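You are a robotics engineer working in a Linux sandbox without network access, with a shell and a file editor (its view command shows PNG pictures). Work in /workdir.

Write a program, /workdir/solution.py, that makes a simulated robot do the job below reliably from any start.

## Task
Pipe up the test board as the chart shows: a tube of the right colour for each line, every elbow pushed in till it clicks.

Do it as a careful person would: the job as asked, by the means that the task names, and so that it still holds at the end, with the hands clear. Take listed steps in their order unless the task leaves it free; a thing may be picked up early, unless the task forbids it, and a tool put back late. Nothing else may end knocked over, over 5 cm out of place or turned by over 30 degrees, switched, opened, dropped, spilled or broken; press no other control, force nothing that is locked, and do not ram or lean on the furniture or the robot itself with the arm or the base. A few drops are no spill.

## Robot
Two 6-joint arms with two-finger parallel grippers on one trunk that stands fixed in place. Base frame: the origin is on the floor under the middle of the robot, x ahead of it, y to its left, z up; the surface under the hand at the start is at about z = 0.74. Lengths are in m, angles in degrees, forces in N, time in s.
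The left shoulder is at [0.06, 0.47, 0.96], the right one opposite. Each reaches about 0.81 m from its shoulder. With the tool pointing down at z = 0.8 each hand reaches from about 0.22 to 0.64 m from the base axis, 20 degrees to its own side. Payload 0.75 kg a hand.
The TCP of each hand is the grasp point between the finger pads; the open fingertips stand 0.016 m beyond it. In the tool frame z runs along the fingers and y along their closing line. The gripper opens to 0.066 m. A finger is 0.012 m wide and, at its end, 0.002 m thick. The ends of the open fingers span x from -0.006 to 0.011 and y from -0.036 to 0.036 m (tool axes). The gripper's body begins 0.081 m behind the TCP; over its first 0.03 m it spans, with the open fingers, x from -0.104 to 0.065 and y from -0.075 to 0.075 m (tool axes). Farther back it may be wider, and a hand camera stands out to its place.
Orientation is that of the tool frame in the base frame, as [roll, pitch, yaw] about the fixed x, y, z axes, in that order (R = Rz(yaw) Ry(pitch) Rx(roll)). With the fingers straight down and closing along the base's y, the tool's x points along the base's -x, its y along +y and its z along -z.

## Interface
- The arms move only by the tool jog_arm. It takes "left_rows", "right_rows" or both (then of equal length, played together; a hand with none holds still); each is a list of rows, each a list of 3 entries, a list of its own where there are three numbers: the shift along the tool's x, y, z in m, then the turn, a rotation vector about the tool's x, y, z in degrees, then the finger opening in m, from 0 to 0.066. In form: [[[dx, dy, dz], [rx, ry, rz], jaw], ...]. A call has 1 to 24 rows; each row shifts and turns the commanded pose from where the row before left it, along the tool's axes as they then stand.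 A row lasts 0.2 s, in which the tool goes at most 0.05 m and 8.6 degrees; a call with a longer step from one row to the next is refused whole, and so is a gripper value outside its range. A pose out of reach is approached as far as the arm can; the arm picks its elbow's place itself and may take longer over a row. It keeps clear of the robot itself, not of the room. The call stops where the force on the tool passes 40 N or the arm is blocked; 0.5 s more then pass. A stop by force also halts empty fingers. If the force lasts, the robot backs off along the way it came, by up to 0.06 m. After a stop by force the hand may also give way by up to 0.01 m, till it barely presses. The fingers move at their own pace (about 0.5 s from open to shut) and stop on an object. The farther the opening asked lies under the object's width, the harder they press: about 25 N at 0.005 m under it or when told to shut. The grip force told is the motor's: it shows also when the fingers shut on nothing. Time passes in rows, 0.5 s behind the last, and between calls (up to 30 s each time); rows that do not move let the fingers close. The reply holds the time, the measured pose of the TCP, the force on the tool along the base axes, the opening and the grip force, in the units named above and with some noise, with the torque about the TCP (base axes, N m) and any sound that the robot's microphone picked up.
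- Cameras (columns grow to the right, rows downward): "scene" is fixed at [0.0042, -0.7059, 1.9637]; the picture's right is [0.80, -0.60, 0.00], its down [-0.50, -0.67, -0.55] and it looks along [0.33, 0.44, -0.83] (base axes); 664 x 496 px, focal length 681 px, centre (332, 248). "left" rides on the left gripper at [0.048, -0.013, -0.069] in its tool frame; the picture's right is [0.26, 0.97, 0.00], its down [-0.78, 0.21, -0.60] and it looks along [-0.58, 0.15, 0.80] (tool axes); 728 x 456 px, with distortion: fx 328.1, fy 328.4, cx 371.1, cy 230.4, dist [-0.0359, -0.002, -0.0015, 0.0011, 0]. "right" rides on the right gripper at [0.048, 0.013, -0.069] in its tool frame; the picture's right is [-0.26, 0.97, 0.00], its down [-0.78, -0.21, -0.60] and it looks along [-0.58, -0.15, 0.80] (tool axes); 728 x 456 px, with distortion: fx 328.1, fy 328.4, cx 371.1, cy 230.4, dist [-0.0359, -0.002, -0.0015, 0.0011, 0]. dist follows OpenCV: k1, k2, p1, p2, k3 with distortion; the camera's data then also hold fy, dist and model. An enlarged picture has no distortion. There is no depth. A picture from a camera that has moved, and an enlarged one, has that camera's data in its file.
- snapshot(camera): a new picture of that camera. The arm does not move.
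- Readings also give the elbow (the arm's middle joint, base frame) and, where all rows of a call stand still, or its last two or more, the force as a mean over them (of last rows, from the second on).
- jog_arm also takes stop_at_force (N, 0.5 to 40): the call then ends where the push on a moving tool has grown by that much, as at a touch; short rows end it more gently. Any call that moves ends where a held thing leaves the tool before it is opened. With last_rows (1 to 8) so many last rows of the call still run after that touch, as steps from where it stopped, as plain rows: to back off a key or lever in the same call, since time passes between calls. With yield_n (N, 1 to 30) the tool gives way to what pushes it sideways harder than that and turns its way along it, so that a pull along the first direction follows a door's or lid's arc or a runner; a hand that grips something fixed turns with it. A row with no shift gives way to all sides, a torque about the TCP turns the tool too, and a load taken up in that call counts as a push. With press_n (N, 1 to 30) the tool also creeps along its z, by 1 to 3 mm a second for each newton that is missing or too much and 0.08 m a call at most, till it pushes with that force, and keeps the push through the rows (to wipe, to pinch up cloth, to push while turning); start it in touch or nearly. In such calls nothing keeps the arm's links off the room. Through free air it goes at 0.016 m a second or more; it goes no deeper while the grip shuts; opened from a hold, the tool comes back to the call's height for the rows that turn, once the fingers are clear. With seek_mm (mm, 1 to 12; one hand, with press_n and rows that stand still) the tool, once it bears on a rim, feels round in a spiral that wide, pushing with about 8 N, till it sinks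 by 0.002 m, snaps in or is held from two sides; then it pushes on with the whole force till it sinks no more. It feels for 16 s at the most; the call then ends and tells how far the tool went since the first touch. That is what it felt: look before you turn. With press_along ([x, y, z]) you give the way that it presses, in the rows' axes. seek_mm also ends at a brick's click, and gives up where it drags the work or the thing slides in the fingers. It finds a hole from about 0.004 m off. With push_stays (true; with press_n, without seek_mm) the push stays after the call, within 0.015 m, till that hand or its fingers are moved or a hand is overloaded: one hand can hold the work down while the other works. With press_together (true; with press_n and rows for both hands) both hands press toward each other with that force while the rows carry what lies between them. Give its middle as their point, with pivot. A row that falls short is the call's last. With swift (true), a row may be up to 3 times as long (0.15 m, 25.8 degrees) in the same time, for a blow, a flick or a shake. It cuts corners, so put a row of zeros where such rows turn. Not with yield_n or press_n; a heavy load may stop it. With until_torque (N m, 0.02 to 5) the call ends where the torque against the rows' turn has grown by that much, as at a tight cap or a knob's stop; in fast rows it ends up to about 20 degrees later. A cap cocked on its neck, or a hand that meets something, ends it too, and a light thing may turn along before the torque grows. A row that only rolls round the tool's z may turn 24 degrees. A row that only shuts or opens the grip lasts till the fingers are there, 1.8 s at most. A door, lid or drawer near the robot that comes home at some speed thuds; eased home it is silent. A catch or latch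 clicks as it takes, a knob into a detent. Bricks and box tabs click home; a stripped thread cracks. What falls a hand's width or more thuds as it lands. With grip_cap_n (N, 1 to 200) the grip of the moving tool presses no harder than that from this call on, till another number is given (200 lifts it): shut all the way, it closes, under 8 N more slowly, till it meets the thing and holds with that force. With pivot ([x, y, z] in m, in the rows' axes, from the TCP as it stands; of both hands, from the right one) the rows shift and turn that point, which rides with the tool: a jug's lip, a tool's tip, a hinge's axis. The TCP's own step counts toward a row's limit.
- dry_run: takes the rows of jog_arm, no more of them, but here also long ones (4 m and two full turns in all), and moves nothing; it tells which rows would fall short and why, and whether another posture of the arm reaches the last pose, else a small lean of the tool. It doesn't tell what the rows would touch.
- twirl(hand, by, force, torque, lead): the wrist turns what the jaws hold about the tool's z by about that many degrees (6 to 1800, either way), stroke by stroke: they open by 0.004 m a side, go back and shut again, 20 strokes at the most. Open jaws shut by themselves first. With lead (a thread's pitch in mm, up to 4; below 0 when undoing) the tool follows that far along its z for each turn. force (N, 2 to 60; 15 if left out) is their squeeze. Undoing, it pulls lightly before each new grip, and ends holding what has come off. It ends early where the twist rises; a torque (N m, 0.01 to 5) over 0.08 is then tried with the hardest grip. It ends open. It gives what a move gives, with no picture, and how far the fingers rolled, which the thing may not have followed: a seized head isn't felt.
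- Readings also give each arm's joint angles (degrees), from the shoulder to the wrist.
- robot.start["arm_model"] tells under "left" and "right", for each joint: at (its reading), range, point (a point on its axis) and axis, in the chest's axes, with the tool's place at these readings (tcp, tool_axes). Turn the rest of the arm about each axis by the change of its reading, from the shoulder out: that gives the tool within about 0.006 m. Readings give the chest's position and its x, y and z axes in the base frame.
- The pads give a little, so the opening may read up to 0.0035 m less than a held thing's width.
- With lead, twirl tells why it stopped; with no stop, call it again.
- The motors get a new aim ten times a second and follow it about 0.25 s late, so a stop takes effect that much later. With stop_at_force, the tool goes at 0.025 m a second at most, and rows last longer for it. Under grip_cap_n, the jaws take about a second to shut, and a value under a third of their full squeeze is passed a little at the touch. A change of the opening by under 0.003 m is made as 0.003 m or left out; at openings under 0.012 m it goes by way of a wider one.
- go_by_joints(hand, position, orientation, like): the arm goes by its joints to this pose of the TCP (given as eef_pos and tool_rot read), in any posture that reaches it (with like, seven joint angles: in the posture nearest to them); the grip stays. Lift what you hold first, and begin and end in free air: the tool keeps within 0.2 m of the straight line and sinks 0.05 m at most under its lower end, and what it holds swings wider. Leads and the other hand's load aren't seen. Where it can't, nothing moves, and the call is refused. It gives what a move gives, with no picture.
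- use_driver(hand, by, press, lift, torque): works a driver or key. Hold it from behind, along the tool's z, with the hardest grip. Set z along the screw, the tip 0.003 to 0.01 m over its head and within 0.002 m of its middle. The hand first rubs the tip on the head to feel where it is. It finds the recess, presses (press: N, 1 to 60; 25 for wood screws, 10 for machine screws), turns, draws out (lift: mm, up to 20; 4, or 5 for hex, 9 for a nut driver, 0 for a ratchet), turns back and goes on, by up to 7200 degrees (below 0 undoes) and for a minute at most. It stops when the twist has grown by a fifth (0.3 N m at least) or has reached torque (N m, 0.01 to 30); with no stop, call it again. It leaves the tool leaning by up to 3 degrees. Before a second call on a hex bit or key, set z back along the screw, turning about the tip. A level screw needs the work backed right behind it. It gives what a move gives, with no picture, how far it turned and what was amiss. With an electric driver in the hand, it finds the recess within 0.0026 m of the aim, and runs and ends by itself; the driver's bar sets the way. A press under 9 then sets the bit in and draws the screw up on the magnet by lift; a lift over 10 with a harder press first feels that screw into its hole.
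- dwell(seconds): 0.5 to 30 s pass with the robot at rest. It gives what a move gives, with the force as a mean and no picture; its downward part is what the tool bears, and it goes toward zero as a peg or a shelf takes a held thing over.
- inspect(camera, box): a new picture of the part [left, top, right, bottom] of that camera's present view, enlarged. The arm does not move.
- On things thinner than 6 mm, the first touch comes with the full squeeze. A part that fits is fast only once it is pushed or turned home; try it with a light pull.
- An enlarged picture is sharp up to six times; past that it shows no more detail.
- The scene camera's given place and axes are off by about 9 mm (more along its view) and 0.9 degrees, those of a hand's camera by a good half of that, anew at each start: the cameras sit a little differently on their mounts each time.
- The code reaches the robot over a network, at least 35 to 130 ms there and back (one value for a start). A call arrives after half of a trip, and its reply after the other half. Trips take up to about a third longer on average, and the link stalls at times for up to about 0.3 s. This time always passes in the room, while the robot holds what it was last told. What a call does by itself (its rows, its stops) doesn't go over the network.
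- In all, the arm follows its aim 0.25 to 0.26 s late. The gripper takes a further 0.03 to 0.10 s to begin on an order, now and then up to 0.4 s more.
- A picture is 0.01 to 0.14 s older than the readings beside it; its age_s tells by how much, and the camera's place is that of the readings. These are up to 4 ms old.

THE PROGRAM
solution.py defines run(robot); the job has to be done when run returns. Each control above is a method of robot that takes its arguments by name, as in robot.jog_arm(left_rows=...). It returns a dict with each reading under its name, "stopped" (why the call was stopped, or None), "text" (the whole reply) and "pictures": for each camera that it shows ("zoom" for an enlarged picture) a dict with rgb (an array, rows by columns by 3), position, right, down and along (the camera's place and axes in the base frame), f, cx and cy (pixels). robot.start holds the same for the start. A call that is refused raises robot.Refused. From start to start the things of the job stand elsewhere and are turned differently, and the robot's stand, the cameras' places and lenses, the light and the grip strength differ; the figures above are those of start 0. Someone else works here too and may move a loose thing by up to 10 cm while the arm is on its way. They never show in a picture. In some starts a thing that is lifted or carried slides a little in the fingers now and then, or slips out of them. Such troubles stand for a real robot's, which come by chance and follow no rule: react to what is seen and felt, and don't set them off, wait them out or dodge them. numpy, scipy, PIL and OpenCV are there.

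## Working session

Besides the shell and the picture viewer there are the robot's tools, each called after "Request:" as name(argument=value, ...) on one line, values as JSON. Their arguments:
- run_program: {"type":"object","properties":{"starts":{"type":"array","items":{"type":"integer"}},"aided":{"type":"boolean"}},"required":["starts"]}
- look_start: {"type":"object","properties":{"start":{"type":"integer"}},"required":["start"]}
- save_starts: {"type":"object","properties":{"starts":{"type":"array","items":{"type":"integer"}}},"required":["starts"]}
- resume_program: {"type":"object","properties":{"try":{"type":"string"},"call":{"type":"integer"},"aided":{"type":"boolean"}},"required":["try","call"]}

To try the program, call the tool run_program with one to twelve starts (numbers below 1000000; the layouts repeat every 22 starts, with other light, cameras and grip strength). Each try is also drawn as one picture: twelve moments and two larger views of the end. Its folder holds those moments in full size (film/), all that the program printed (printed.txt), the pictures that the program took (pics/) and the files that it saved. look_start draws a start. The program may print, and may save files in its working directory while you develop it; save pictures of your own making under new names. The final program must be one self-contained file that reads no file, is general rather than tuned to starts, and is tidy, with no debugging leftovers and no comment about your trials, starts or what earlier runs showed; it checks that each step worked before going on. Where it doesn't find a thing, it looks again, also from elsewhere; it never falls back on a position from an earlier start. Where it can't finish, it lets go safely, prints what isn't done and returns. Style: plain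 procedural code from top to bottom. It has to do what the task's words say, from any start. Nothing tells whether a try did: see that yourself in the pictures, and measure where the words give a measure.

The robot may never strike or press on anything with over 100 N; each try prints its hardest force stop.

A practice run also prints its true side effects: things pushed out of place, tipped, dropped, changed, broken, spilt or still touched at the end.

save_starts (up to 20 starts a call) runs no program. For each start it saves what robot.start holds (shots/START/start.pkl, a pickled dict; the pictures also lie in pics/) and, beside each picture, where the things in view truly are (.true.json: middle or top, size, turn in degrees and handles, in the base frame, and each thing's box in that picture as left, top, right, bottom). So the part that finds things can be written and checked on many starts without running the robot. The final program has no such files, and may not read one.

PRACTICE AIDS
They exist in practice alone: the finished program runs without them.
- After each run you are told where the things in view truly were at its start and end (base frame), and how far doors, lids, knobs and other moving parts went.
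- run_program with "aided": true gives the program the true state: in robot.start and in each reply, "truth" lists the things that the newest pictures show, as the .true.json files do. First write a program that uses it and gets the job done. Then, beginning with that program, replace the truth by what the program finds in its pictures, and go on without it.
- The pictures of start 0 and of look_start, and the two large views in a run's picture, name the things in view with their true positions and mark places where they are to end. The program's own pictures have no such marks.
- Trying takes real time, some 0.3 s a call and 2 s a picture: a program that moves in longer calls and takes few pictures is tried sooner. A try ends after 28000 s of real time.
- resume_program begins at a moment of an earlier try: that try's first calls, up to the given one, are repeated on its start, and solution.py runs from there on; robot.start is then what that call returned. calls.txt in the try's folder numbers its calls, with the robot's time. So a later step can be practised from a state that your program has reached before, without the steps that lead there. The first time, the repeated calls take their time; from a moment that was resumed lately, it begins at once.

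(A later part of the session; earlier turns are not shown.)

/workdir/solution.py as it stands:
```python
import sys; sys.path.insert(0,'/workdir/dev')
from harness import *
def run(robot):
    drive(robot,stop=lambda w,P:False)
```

View /workdir/tmp/a.png

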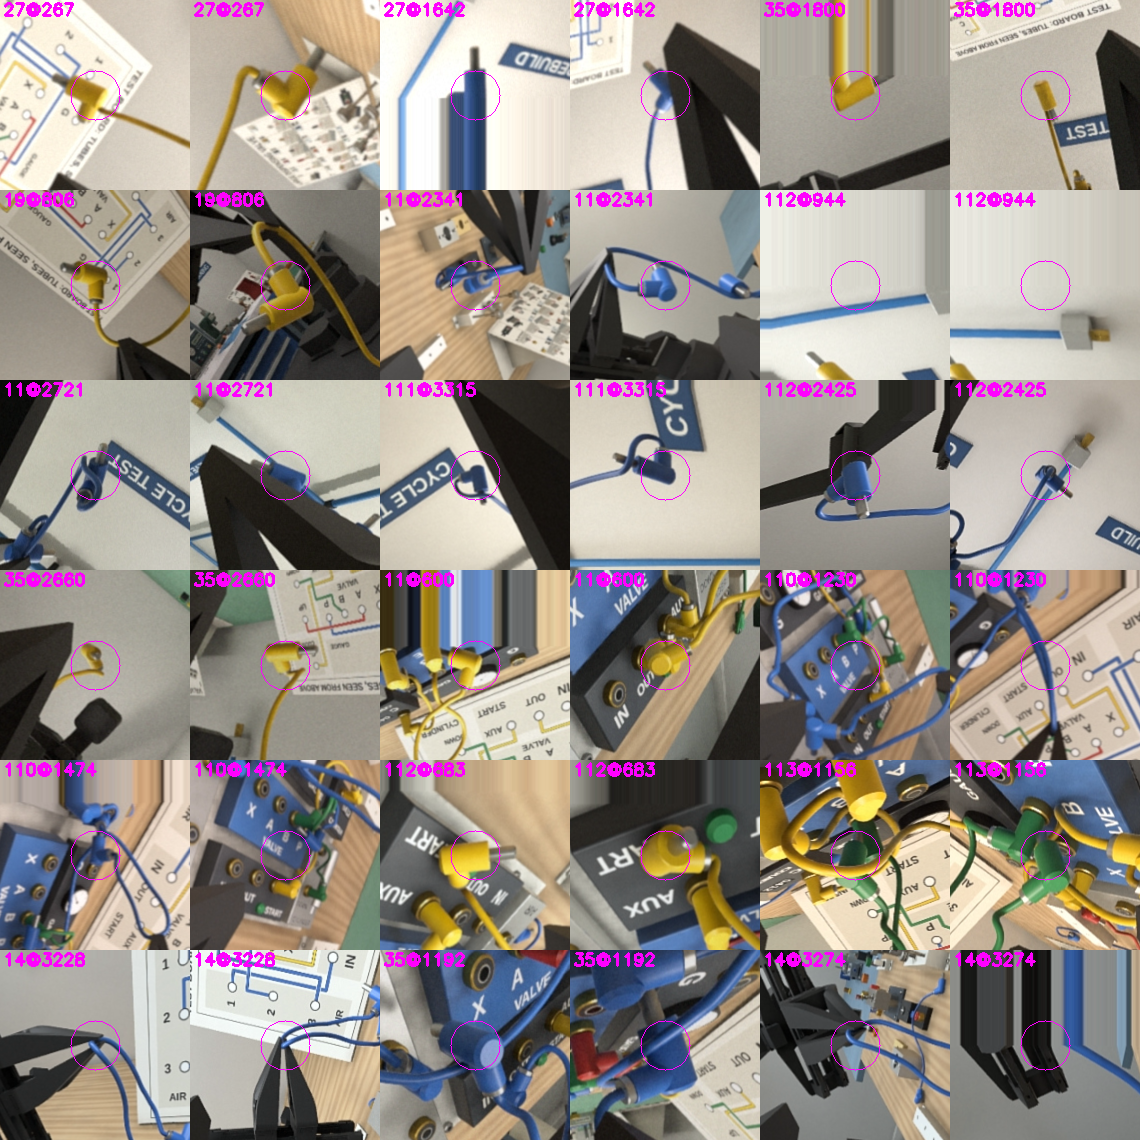

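```bash
cd /workdir && ls && ls src dev && wc -l src/*.py && cat dev/full.sh dev/py
```

```text
dev
pics
runs
sheet.py
shots
solution.py
src
start0
tmp
dev:
P.pkl
__pycache__
armfit.py
armfit2.py
ba.py
cnt.py
diag.py
draw.py
drift.py
ed.py
fake.py
feel.py
flex.py
flex2.py
full.sh
harness.py
kin.py
kins.py
last.sh
lead.py
multi.sh
near.py
notes.sh
obs.pkl
obs2.pkl
pics.py
plot.py
ports.py
presses.py
py
res.sh
short.py
sum.py
top.py
tr.py
tr2.py
vis.py
zooms.py

src:
a_head.py
b_move.py
b_room.py
c_camera.py
d_board.py
e_elbow.py
f_table.py
f_z_chart.py
g_take.py
h_pick.py
i_insert.py
y_note.py
z_main.py
   168 src/a_head.py
   152 src/b_move.py
   225 src/b_room.py
    97 src/c_camera.py
   158 src/d_board.py
   168 src/e_elbow.py
   160 src/f_table.py
    87 src/f_z_chart.py
   373 src/g_take.py
   227 src/h_pick.py
   215 src/i_insert.py
    28 src/y_note.py
   254 src/z_main.py
  2312 total
#!/bin/bash
cat > /workdir/solution.py <<EOT
import sys; sys.path.insert(0,'/workdir/dev')
from harness import *
def run(robot):
    drive(robot,stop=lambda w,P:${1:-False})
EOT
#!/bin/bash
rm -f /workdir/tmp/a.png; ulimit -v 2500000; OMP_NUM_THREADS=1 OPENBLAS_NUM_THREADS=1 PYTHONPATH=/workdir/dev:/workdir:$PYTHONPATH timeout ${T:-300} python3 -u "$@" 2>&1
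```

```bash
cd /workdir && cat src/a_head.py src/b_move.py src/b_room.py
```

```text
import itertools
import time
from types import SimpleNamespace as Record

import cv2
import numpy as np
from scipy.spatial.transform import Rotation

cv2.setNumThreads(1)
DEG = np.pi / 180
HANDS = ("left", "right")
OTHER = {"left": "right", "right": "left"}
UP = np.array([0.0, 0.0, 1.0])
FLAT = np.array([1.0, 1.0, 0.0])
world = Record()  # all that the program knows; filled by begin()


class Setback(Exception):
    """A step did not work out; the caller makes things safe and tries again."""


# ---------------------------------------------------------------- geometry

def unit(v):
    return v / np.maximum(np.linalg.norm(v, axis=-1, keepdims=True), 1e-12)


def length(v):
    return np.linalg.norm(v, axis=-1)


def turn(axis, angle):
    """Rotation matrices about the x, y or z axis (0, 1, 2)."""
    angle = np.asarray(angle, float)
    i, j = (axis + 1) % 3, (axis + 2) % 3
    rot = np.zeros(angle.shape + (3, 3))
    rot[..., axis, axis] = 1
    rot[..., i, i] = rot[..., j, j] = np.cos(angle)
    rot[..., j, i] = np.sin(angle)
    rot[..., i, j] = -rot[..., j, i]
    return rot


def frame(rot=np.eye(3), origin=(0, 0, 0)):
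    rot, origin = np.asarray(rot, float), np.asarray(origin, float)
    pose = np.zeros(np.broadcast_shapes(rot.shape[:-2], origin.shape[:-1]) + (4, 4))
    pose[..., :3, :3], pose[..., :3, 3], pose[..., 3, 3] = rot, origin, 1
    return pose


def inverse(pose):
    rot = np.swapaxes(pose[..., :3, :3], -1, -2)
    return frame(rot, -(rot @ pose[..., :3, 3:])[..., 0])


def place(pose, points):
    """Points given in the frame(s) `pose`, in the outer frame."""
    points = np.asarray(points, float)
    if points.ndim == 1:
        return pose[..., :3, :3] @ points + pose[..., :3, 3]
    return points @ np.swapaxes(pose[..., :3, :3], -1, -2) + pose[..., None, :3, 3]


def shifted(pose, shift):
    return frame(pose[..., :3, :3], pose[..., :3, 3] + shift)


def nudge(v):
    """The frame(s) of a rotation vector v[:3] and a shift v[3:6]."""
    rot = Rotation.from_rotvec(v[..., :3].reshape(-1, 3)).as_matrix()
    return frame(rot.reshape(v.shape[:-1] + (3, 3)), v[..., 3:6])


def rotvec(rot):
    return Rotation.from_matrix(rot).as_rotvec()


def nudge_between(a, b):
    """The six numbers of the nudge that takes the frame(s) a to b."""
    step = inverse(a) @ b
    return np.concatenate([rotvec(step[..., :3, :3]), step[..., :3, 3]], axis=-1)


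def misfit(a, b):
    """Distance and angle between two poses."""
    return length(a[:3, 3] - b[:3, 3]), length(rotvec(a[:3, :3].T @ b[:3, :3]))


def angle_between(a, b):
    return np.arccos(np.clip(np.sum(unit(a) * unit(b), axis=-1), -1, 1))


def lattice(middle, half, step):
    return middle + np.stack(np.meshgrid(*[np.arange(-h, h + step / 2, step) for h in half], indexing="ij"), axis=-1)


def improve(x, errors, slack, stiffness):
    """One robust Gauss-Newton step for the unknowns x, which `stiffness` ties to zero; and their cost before it."""
    probes = 0.0002 * np.eye(len(stiffness) + 1, len(stiffness), -1)
    error = errors(x[..., None, :] + probes)
    error, slope = error[..., 0, :], (error[..., 1:, :] - error[..., :1, :]) / 0.0002
    weighted = slope / (1 + (error[..., None, :] / slack) ** 2)
    step = np.linalg.solve(weighted @ np.swapaxes(slope, -1, -2) + np.diag(stiffness),
                           weighted @ error[..., None] + (stiffness * x)[..., None])[..., 0]
    return x - step, np.log1p((error / slack) ** 2).sum(axis=-1) + x ** 2 @ stiffness / slack ** 2


# ---------------------------------------------------------------- arm kinematics

SIDE = {"left": -1, "right": 1}
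UPPER_ARM = np.array([0.05955, 0.0, 0.3])
FOREARM, WRIST_TO_TCP = 0.3, 0.1997
JOINT_LOW = np.array([-170, -30, 20, -168, 14, -170]) * DEG
JOINT_HIGH = np.array([170, 66, 152, 168, 121, 170]) * DEG


def arm_chain(hand, q):
    """The arm's middle joint, its wrist and the tool's pose at joint angles q."""
    side = SIDE[hand]
    base = turn(2, side * q[..., 0])
    fore = base @ turn(1, q[..., 1] + q[..., 2])
    rot = fore @ turn(2, side * q[..., 3]) @ turn(1, q[..., 4]) @ turn(2, side * q[..., 5])
    middle = world.shoulder[hand] + base @ turn(1, q[..., 1]) @ UPPER_ARM
    wrist = middle + FOREARM * fore[..., 2]
    return middle, wrist, frame(rot, wrist + WRIST_TO_TCP * rot[..., 2])


def forward(hand, q):
    return arm_chain(hand, q)[2]


def solve_joints(hand, pose):
    """Joint angles for the tool pose(s), and the margin to the nearest joint limit."""
    side, upper = SIDE[hand], length(UPPER_ARM)
    kink = np.arctan2(UPPER_ARM[0], UPPER_ARM[2])
    wrist = pose[..., :3, 3] - WRIST_TO_TCP * pose[..., :3, 2] - world.shoulder[hand]
    cosine = (length(wrist) ** 2 - upper ** 2 - FOREARM ** 2) / (2 * upper * FOREARM)
    bend = np.arccos(np.clip(cosine, -1, 1))
    swing = np.arctan2(wrist[..., 1], wrist[..., 0])
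    lean = (np.arctan2(length(wrist[..., :2]), wrist[..., 2])
            - np.arctan2(FOREARM * np.sin(bend), upper + FOREARM * np.cos(bend)))
    rest = np.swapaxes(turn(2, swing) @ turn(1, lean + bend), -1, -2) @ pose[..., :3, :3]
    q = np.stack([side * swing, lean - kink, bend + kink,
                  side * np.arctan2(rest[..., 1, 2], rest[..., 0, 2]),
                  np.arccos(np.clip(rest[..., 2, 2], -1, 1)),
                  side * np.arctan2(rest[..., 2, 1], -rest[..., 2, 0])], axis=-1)
    return q, np.where(cosine > 1, -1.0, joint_margin(hand, q))


def joint_margin(hand, q):
    read = q - world.offset[hand]
    return np.minimum(read - JOINT_LOW, JOINT_HIGH - read).min(axis=-1)


def joints_for_reading(hand, near, pose):
    """The joint readings near `near` that go with the finer reading of the tool's pose."""
    poses = forward(hand, near + np.vstack([np.zeros(6), 1e-5 * np.eye(6)]))
    poses = np.concatenate([poses, pose[None]])
    gaps = np.hstack([(poses[1:, :3, 3] - poses[0, :3, 3]) / 1e-4,
                      rotvec(poses[1:, :3, :3] @ poses[0, :3, :3].T) / (0.04 * DEG)])
    slope = gaps[:6].T / 1e-5
    return near + np.linalg.solve(slope.T @ slope + np.eye(6) / (0.1 * DEG) ** 2, slope.T @ gaps[6])


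def tool_pose(point, tilt, heading, roll):
    """The tool at `point`, tilted from straight down toward `heading`, rolled about itself."""
    return frame(turn(2, heading) @ turn(1, np.pi - np.asarray(tilt)) @ turn(2, roll), point)


# ---------------------------------------------------------------- moving

JAW_OPEN = 0.066
STICTION = np.array([0.15, 0.85, 0.35, 0.15, 0.15, 0.2]) * DEG  # half of each joint's dead band


def read_pose(reply, hand):
    rot = Rotation.from_euler("xyz", reply[hand + "_tool_rot"], degrees=True).as_matrix()
    return frame(rot, reply[hand + "_eef_pos"])


def take_readings(reply):
    world.reply, world.still = reply, False
    for hand in HANDS:
        near = np.delete(reply[hand + "_joint angles"], 2) * DEG
        world.read[hand] = joints_for_reading(hand, near, read_pose(reply, hand))
    return reply


def joints(hand):
    return world.read[hand] + world.offset[hand]


def tool(hand):
    """Where the tool truly is."""
    return forward(hand, joints(hand))


def opening(hand):
    return world.reply[hand + "_opening"]


def sag(hand, q):
    """How far a joint's command has to lead for the arm's weight alone."""
    reach = length(forward(hand, q)[..., :2, 3] - world.shoulder[hand][:2])
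    lead = np.zeros(np.shape(q))
    lead[..., 1] = -(1.6 * reach - 0.3) * DEG
    return lead


def rows_between(poses, jaw):
    steps = inverse(poses[:-1]) @ poses[1:]
    return [[step[:3, 3].tolist(), (rotvec(step[:3, :3]) / DEG).tolist(), jaw] for step in steps]


def spread(hand, path, stride):
    """Commanded poses along a path of joint angles, eased and spaced for rows of `stride`."""
    fine = np.linspace(0, len(path) - 1, 24 * len(path))
    dense = np.stack([np.interp(fine, np.arange(len(path)), column) for column in path.T], axis=1)
    poses = forward(hand, dense)
    steps = inverse(poses[:-1]) @ poses[1:]
    cost = np.maximum.reduce([length(steps[:, :3, 3]) / stride,
                              length(rotvec(steps[:, :3, :3])) / (7.5 * DEG),
                              np.abs(np.diff(dense, axis=0)).max(axis=1) / (12 * DEG)])
    return dense, np.concatenate([[0], np.cumsum(cost + 1e-9)])


def send(paths, stride=0.04, rest=0):
    """Play paths of commanded joint angles, one for each hand that is to move."""
    spreads = {hand: spread(hand, np.vstack([world.command[hand], path]), stride)
               for hand, path in paths.items()}
    count = int(max(cost[-1] for _, cost in spreads.values()) * 1.05) + 1
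    speed = np.concatenate([[0.5], np.ones(count - 1), [0.5]]) if count > 1 else np.ones(1)
    share = np.concatenate([[0], np.cumsum(speed) / speed.sum(), np.ones(rest)])
    plans = {hand: np.stack([np.interp(share * cost[-1], cost, column) for column in dense.T], axis=1)
             for hand, (dense, cost) in spreads.items()}
    for first in range(0, len(share) - 1, 24):
        parts = {hand: plan[first:first + 25] for hand, plan in plans.items()}
        jog({hand: rows_between(forward(hand, part), world.jaw[hand]) for hand, part in parts.items()})
        world.command.update({hand: part[-1] for hand, part in parts.items()})


def jog(rows, **options):
    """Play rows; if they are cut short, give the arms a known command again."""
    reply = take_readings(world.robot.jog_arm(**{hand + "_rows": rows[hand] for hand in rows}, **options))
    world.heard |= {sound for sound in ("snap", "pop") if sound in str(reply.get("heard"))}
    if reply["stopped"] or any("out of reach" in key for key in reply):
        world.command.update({hand: world.read[hand] for hand in rows})
        world.adrift |= set(rows)
        restart_commands()
        raise Setback(reply["stopped"] or "a pose was out of reach")


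def restart_commands():
    """Rows only tell steps, so send each arm whose command is in doubt to the pose that it has."""
    for hand in sorted(world.adrift):
        command = world.read[hand] + sag(hand, world.read[hand])
        pose = forward(hand, command)
        try:
            reply = world.robot.go_by_joints(hand=hand, position=pose[:3, 3].tolist(), like=world.reply[hand + "_joint angles"],
                                             orientation=Rotation.from_matrix(pose[:3, :3]).as_euler("xyz", degrees=True).tolist())
        except world.robot.Refused:
            note("REFUSED", hand)
            continue
        world.command[hand] = command
        if not take_readings(reply)["stopped"]:
            world.adrift.discard(hand)


def commands_for(hand, path):
    """Commands that bring the joints along `path` in spite of their weight and friction."""
    path = np.vstack([joints(hand), path])
    lead = world.command[hand] - world.read[hand] - sag(hand, path[0])
    commands = []
    for before, after in zip(path[:-1], path[1:]):
        step = after - before
        wanted = np.sign(step) * np.where(np.abs(step) > 2 * DEG, STICTION,
                                          np.maximum(np.sign(step) * lead, 0.8 * STICTION))
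        lead = lead + np.minimum(np.abs(step) / (0.1 * DEG), 1) * (wanted - lead)
        commands.append(after - world.offset[hand] + sag(hand, after) + lead)
    return np.array(commands)


def follow(paths, **options):
    """Move along paths of true joint angles."""
    send({hand: commands_for(hand, path) for hand, path in paths.items()}, **options)


def straight(hand, target, start=None):
    """Joint angles along the straight way to a tool pose, or None where it cannot be gone."""
    start = tool(hand) if start is None else start
    distance, angle = misfit(start, target)
    share = np.linspace(0, 1, int(max(distance / 0.02, angle / (8 * DEG))) + 2)[:, None]
    rot = Rotation.from_rotvec(share * rotvec(start[:3, :3].T @ target[:3, :3])).as_matrix()
    poses = frame(start[:3, :3] @ rot, start[:3, 3] + share * (target[:3, 3] - start[:3, 3]))
    q, margin = solve_joints(hand, poses)
    if margin[1:].min() < min(margin[0], 0) - 3 * DEG or np.abs(np.diff(q, axis=0)).max() > 45 * DEG:
        return None
    return q[1:]


def glide(hand, target, **options):
    path = straight(hand, target)
    if path is None:
        raise Setback("a pose is out of reach")
    follow({hand: path}, **options)


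def settle(hand, target, tolerance=0.0008, tries=5):
    """Bring the fingertips to a pose in free air, correcting by the readings."""
    for _ in range(tries):
        distance, angle = misfit(tool(hand), target)
        if distance < tolerance and angle < 1.5 * DEG:
            break
        glide(hand, target, stride=0.015)
    return misfit(tool(hand), target)[0]


def set_jaw(hand, width):
    world.jaw[hand] = float(width)
    jog({hand: [[[0, 0, 0], [0, 0, 0], float(width)]] * 2})


# ---------------------------------------------------------------- keeping clear

TABLE_Z, PORT_HEIGHT = 0.74, 0.033
TIP = 0.016  # from the tool's point to the fingertips
# What is screwed to the table, in mm from the board: x from and to, y from and to, height.
FIXTURES = np.array([
    (-155, 170, -128, 98, 10), (-143, 163, -120, 92, 30),  # the board and its blocks
    (-27, 13, 43, 83, 42), (130, 158, -105, 12, 45), (4, 18, -114, -100, 37),  # gauge, cylinder, start button
    (-372, -180, 106, 137, 18), (-372, -180, -166, -134, 18), (194, 340, 106, 137, 18), (194, 340, -166, -134, 18),  # racks
    (-800, -440, 92, 140, 135), (-800, -460, -15, 35, 40), (-800, -440, -114, -60, 50)]) / 1000


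def hand_balls(hand, jaw):
    """Balls (x, y, z, radius) in the tool's frame that fill the gripper; the fingers come first."""
    balls = []
    for z in (14.6, 11, 6, 0, -8, -18, -31, -46, -64):
        half, radius = min(6 + 0.3 * (16 - z), 25), min(1 + 0.22 * (16 - z), 15)
        balls += [(x, side * (jaw * 500 + radius), z, radius) for side in (-1, 1)
                  for x in np.linspace(radius - half, half - radius, int(0.7 * half / radius) + 1 + (z < 0))]
    balls += [(x, y, -95, 19) for x in (-6, 14) for y in (-61, -30, 0, 30, 61)]
    balls += [(53, 13 * SIDE[hand], -79, 16), (-87, -8, -116, 30), (-87, 8, -116, 30), (-48, 0, -122, 22),
              (0, 0, -125, 30), (0, 0, -160, 40), (0, 0, -200, 40)]
    return np.array(balls) / 1000


FINGER_BALLS = int((hand_balls("left", 0)[:, 2] > -0.07).sum())


def arm_balls(hand, q, jaw=None):
    """Middles and radii of the balls that fill a hand and its forearm."""
    middle, wrist, pose = arm_chain(hand, q)
    balls = hand_balls(hand, opening(hand) if jaw is None else jaw)
    forearm = wrist[..., None, :] + np.linspace(0.15, 1, 6)[:, None] * (middle - wrist)[..., None, :]
    return np.concatenate([place(pose, balls[:, :3]), forearm], axis=-2), np.append(balls[:, 3], [0.04] * 6)


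def ball_gaps(first, second):
    """The least gap between two sets of balls."""
    a, b = np.float32(first[0] - [0.45, 0, 0.9]), np.float32(second[0] - [0.45, 0, 0.9])
    squares = (a * a).sum(-1)[..., None] + (b * b).sum(-1)[..., None, :] - 2 * a @ np.swapaxes(b, -1, -2)
    return (np.sqrt(np.maximum(squares, 0)) - np.float32(first[1][:, None] + second[1])).min(axis=(-2, -1))


def box_distance(points, low, high):
    return length(np.maximum(np.maximum(np.asarray(low) - points, points - high), 0))


def room_distance(points):
    """How far points are from the table and from all that is fixed on it."""
    flat = points.reshape(-1, 3)
    x, y, z = np.float32(place(inverse(world.board), flat) + PORT_HEIGHT * UP).T
    distance = np.minimum(z, box_distance(place(inverse(world.chart), flat), *world.chart_box))
    for left, right, front, back, top in np.float32(FIXTURES):
        distance = np.minimum(distance, np.sqrt((x - np.clip(x, left, right)) ** 2 + (y - np.clip(y, front, back)) ** 2
                                                + np.maximum(z - top, 0) ** 2))
    return distance.reshape(points.shape[:-1])


def stand_distance(points):
    """How far points are from the space that the robot keeps free round its own stand."""
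    columns = [np.hypot(np.maximum(length((points - shoulder)[..., :2]) - 0.13, 0), np.maximum(points[..., 2] - 1.0, 0))
               for shoulder in world.shoulder.values()]
    return np.minimum.reduce(columns + [box_distance(points, (-1, -1, 0), (0.15, 1, TABLE_Z)) - 0.1,
                                        box_distance(points, (-1, -0.35, 0), (-0.05, 0.35, 2))])


def room_gaps(balls):
    return (np.minimum(room_distance(balls[0]), stand_distance(balls[0])) - balls[1]).min(axis=-1)


def gaps_at(postures, jaws={}):
    """The least gap of the arms to the room and to one another; an arm not named stays as it is."""
    balls = {hand: arm_balls(hand, postures.get(hand, joints(hand)), jaws.get(hand)) for hand in HANDS}
    gaps = ball_gaps(balls["left"], balls["right"])
    for hand in postures:
        gaps = np.minimum(gaps, room_gaps(balls[hand]))
    return gaps


def reach_with_wrist(hand, points, wrists):
    """Joint angles that bring the tool to points with the wrist's three angles given."""
    upper, kink = length(UPPER_ARM), np.arctan2(UPPER_ARM[0], UPPER_ARM[2])
    fore = FOREARM * UP + WRIST_TO_TCP * (turn(2, SIDE[hand] * wrists[..., 0]) @ turn(1, wrists[..., 1]))[..., 2]
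    span, crook = length(fore[..., ::2]), np.arctan2(fore[..., 0], fore[..., 2])
    x, y, z = np.moveaxis(points - world.shoulder[hand], -1, 0)
    out = np.sqrt(np.maximum(x * x + y * y - fore[..., 1] ** 2, 1e-6))
    bend = np.arccos(np.clip((out * out + z * z - upper ** 2 - span ** 2) / (2 * upper * span), -1, 1))
    lean = np.arctan2(out, z) - np.arctan2(span * np.sin(bend), upper + span * np.cos(bend))
    swing = np.arctan2(y, x) - np.arctan2(fore[..., 1], out)
    return np.concatenate([np.stack([SIDE[hand] * swing, lean - kink, bend + kink - crook], axis=-1), wrists], axis=-1)


def leg(starts, ends):
    """Paths on which the tools go straight while the wrists turn evenly."""
    spans = {hand: [np.append(forward(hand, q)[:3, 3], q[3:]) for q in (starts[hand], ends[hand])] for hand in ends}
    count = max(length(b[:3] - a[:3]) / 0.015 + np.abs(b[3:] - a[3:]).max() / (7 * DEG) for a, b in spans.values())
    lines = {hand: np.linspace(a, b, int(count) + 2) for hand, (a, b) in spans.items()}
    return {hand: reach_with_wrist(hand, line[:, :3], line[:, 3:]) for hand, line in lines.items()}


def plan_route(goals, room=0.015):
    """Paths to goal postures that keep clear of everything and spare the tube, by way of a third posture if need be."""
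    starts = {hand: joints(hand) for hand in goals}

    def slack(paths):
        margin = np.min([joint_margin(hand, path) for hand, path in paths.items()], axis=0)
        return np.array([gaps_at(paths) - room, load_slack(paths), 0.1 * margin])

    first, last = (slack({hand: q[None] for hand, q in postures.items()}) for postures in (starts, goals))

    def shortfall(paths, low_start, low_end):
        values = slack(paths)
        steps = np.arange(values.shape[1])
        least = np.minimum(np.minimum(low_start + 0.002 * steps, low_end + 0.002 * steps[::-1]) - 0.002, 0)
        gaps, load, limits = (least - values).max(axis=1)
        return load if max(gaps, limits) <= 0 else np.inf

    direct = leg(starts, goals)
    strain = shortfall(direct, first, last)
    best, least_strain = (direct, strain) if strain < 0.02 else (None, 0.02)
    for attempt in range(250):
        if least_strain <= 0.00008 * attempt:
            break
        stray, share = min(0.2 + attempt / 60, 1.5), world.dice.choice([0, 1, world.dice.uniform(), world.dice.uniform()])
        together = world.dice.normal([0, 0, 0.05], 0.07, 3)
        via = {}
        for hand, path in direct.items():
            q = path[int(share * (len(path) - 1))]
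            via[hand] = reach_with_wrist(hand, forward(hand, q)[:3, 3] + stray * (together + world.dice.normal(0, 0.04, 3)),
                                         q[3:] + stray * world.dice.normal(0, 0.6, 3))
        if shortfall({hand: q[None] for hand, q in via.items()}, 0.002, 0.002) < least_strain:
            there, on = leg(starts, via), leg(via, goals)
            strain = shortfall(there, first, 0)
            if strain < least_strain and (strain := max(strain, shortfall(on, 0, last))) < least_strain:
                best, least_strain = {hand: np.vstack([there[hand], on[hand][1:]]) for hand in goals}, strain
    return best


TUBE_LENGTH = 0.268  # from the middle of one elbow to the other's
OUTLET = np.array([0.028, 0, 0])  # in an elbow's frame, where its tube can begin to bend
SPAN, TAUT = 0.187, 0.204  # how far two such outlets may be apart: at ease, and at the most


def outlet(hand, q):
    """Where the long part of the tube leaves a hand."""
    return place(forward(hand, q), world.grip[hand].outlet)


def load_slack(postures, hands=None):
    """How far the tube in the hands is from being pulled taut, dragged or wound round one of `hands`."""
    both = {hand: postures.get(hand, joints(hand)) for hand in HANDS}
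    ends = [outlet(hand, both[hand]) for hand in holders()]
    slack = np.ones(np.broadcast_shapes(*[q.shape[:-1] for q in both.values()]))
    if not ends:
        return slack
    hangs = len(ends) == 1 and world.anchor is None
    if len(ends) == 1:
        ends.append(ends[0] + world.hanging if hangs else world.anchor)
    share, chord = np.linspace(0, 1, 24), ends[1] - ends[0]
    tube = ends[0][..., None, :] + share[:, None] * chord[..., None, :], 0.004 + 0.015 * share * hangs
    carried = any(world.grip[hand] for hand in hands or postures)
    for hand in hands or (HANDS if carried else postures):
        slack = np.minimum(slack, ball_gaps(tube, arm_balls(hand, both[hand])) - (0 if world.grip[hand] else 0.008))
    if not carried:
        return slack
    for hand, way in zip(holders(), (1, -1)):
        ahead = np.sum(way * unit(chord) * forward(hand, both[hand])[..., :3, 2], axis=-1)
        slack = np.minimum(slack, 0.05 * (ahead + (0.3 if world.grip[hand].kind == "stem" else 0.65)))
    span = world.span - sum(world.grip[hand].spent for hand in holders())
    return np.minimum(slack, room_gaps(tube) - 0.04 if hangs else 2 * (span - length(chord)))


def lenience():
    """How much less slack will do, after mishaps."""
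    return 0.005 * min(world.mishaps, 3)


def go(goals, **options):
    """Move the arms to goal postures; False if no way was found."""
    restart_commands()
    paths = plan_route(goals)
    if paths:
        follow({hand: path[1:] for hand, path in paths.items()}, **options)
    return bool(paths)


def travel(hand, target, **options):
    q, margin = solve_joints(hand, target)
    if margin < -2 * DEG or not go({hand: q}, **options):
        raise Setback(f"the {hand} arm finds no free way")


def posture_cost(hand, poses):
    """Joint angles for tool poses and how awkward they are; infinite where out of reach."""
    q, margin = solve_joints(hand, poses)
    return q, np.where(margin > 3 * DEG, np.exp(-np.abs(margin) / (8 * DEG)), np.inf)


def best_postures(poses, costs, room=0.02, fixed={}):
    """Numbers and joint angles of the tool poses at which all is clear, the cheapest first."""
    postures = {}
    for hand in poses:
        postures[hand], awkward = posture_cost(hand, poses[hand])
        costs = costs + awkward + 0.15 * length(postures[hand] - joints(hand))
    order = np.argsort(costs)[:min(np.isfinite(costs).sum(), 1000)]
    for first in range(0, len(order), 100):
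        batch = {hand: q[order[first:first + 100]] for hand, q in postures.items()}
        both = {**{hand: q[None] for hand, q in fixed.items()}, **batch}
        clear = [room_gaps(arm_balls(hand, q)) > room for hand, q in batch.items()]
        clear += [ball_gaps(*[arm_balls(hand, both.get(hand, joints(hand))) for hand in HANDS]) > room, load_slack(both) > 0.002 - lenience()]
        for n in np.nonzero(np.all(clear, axis=0))[0]:
            yield order[first + n], {**fixed, **{hand: q[n] for hand, q in batch.items()}}


def go_to_first(choices, purpose, **options):
    """Go to the first of the postures to which there is a way, and return its number.

    A move without a purpose is one that can be done without."""
    for number, goals in itertools.islice(choices, 8):
        if go(goals, **options):
            return number
    if purpose:
        raise Setback("no way was found to " + purpose)
```

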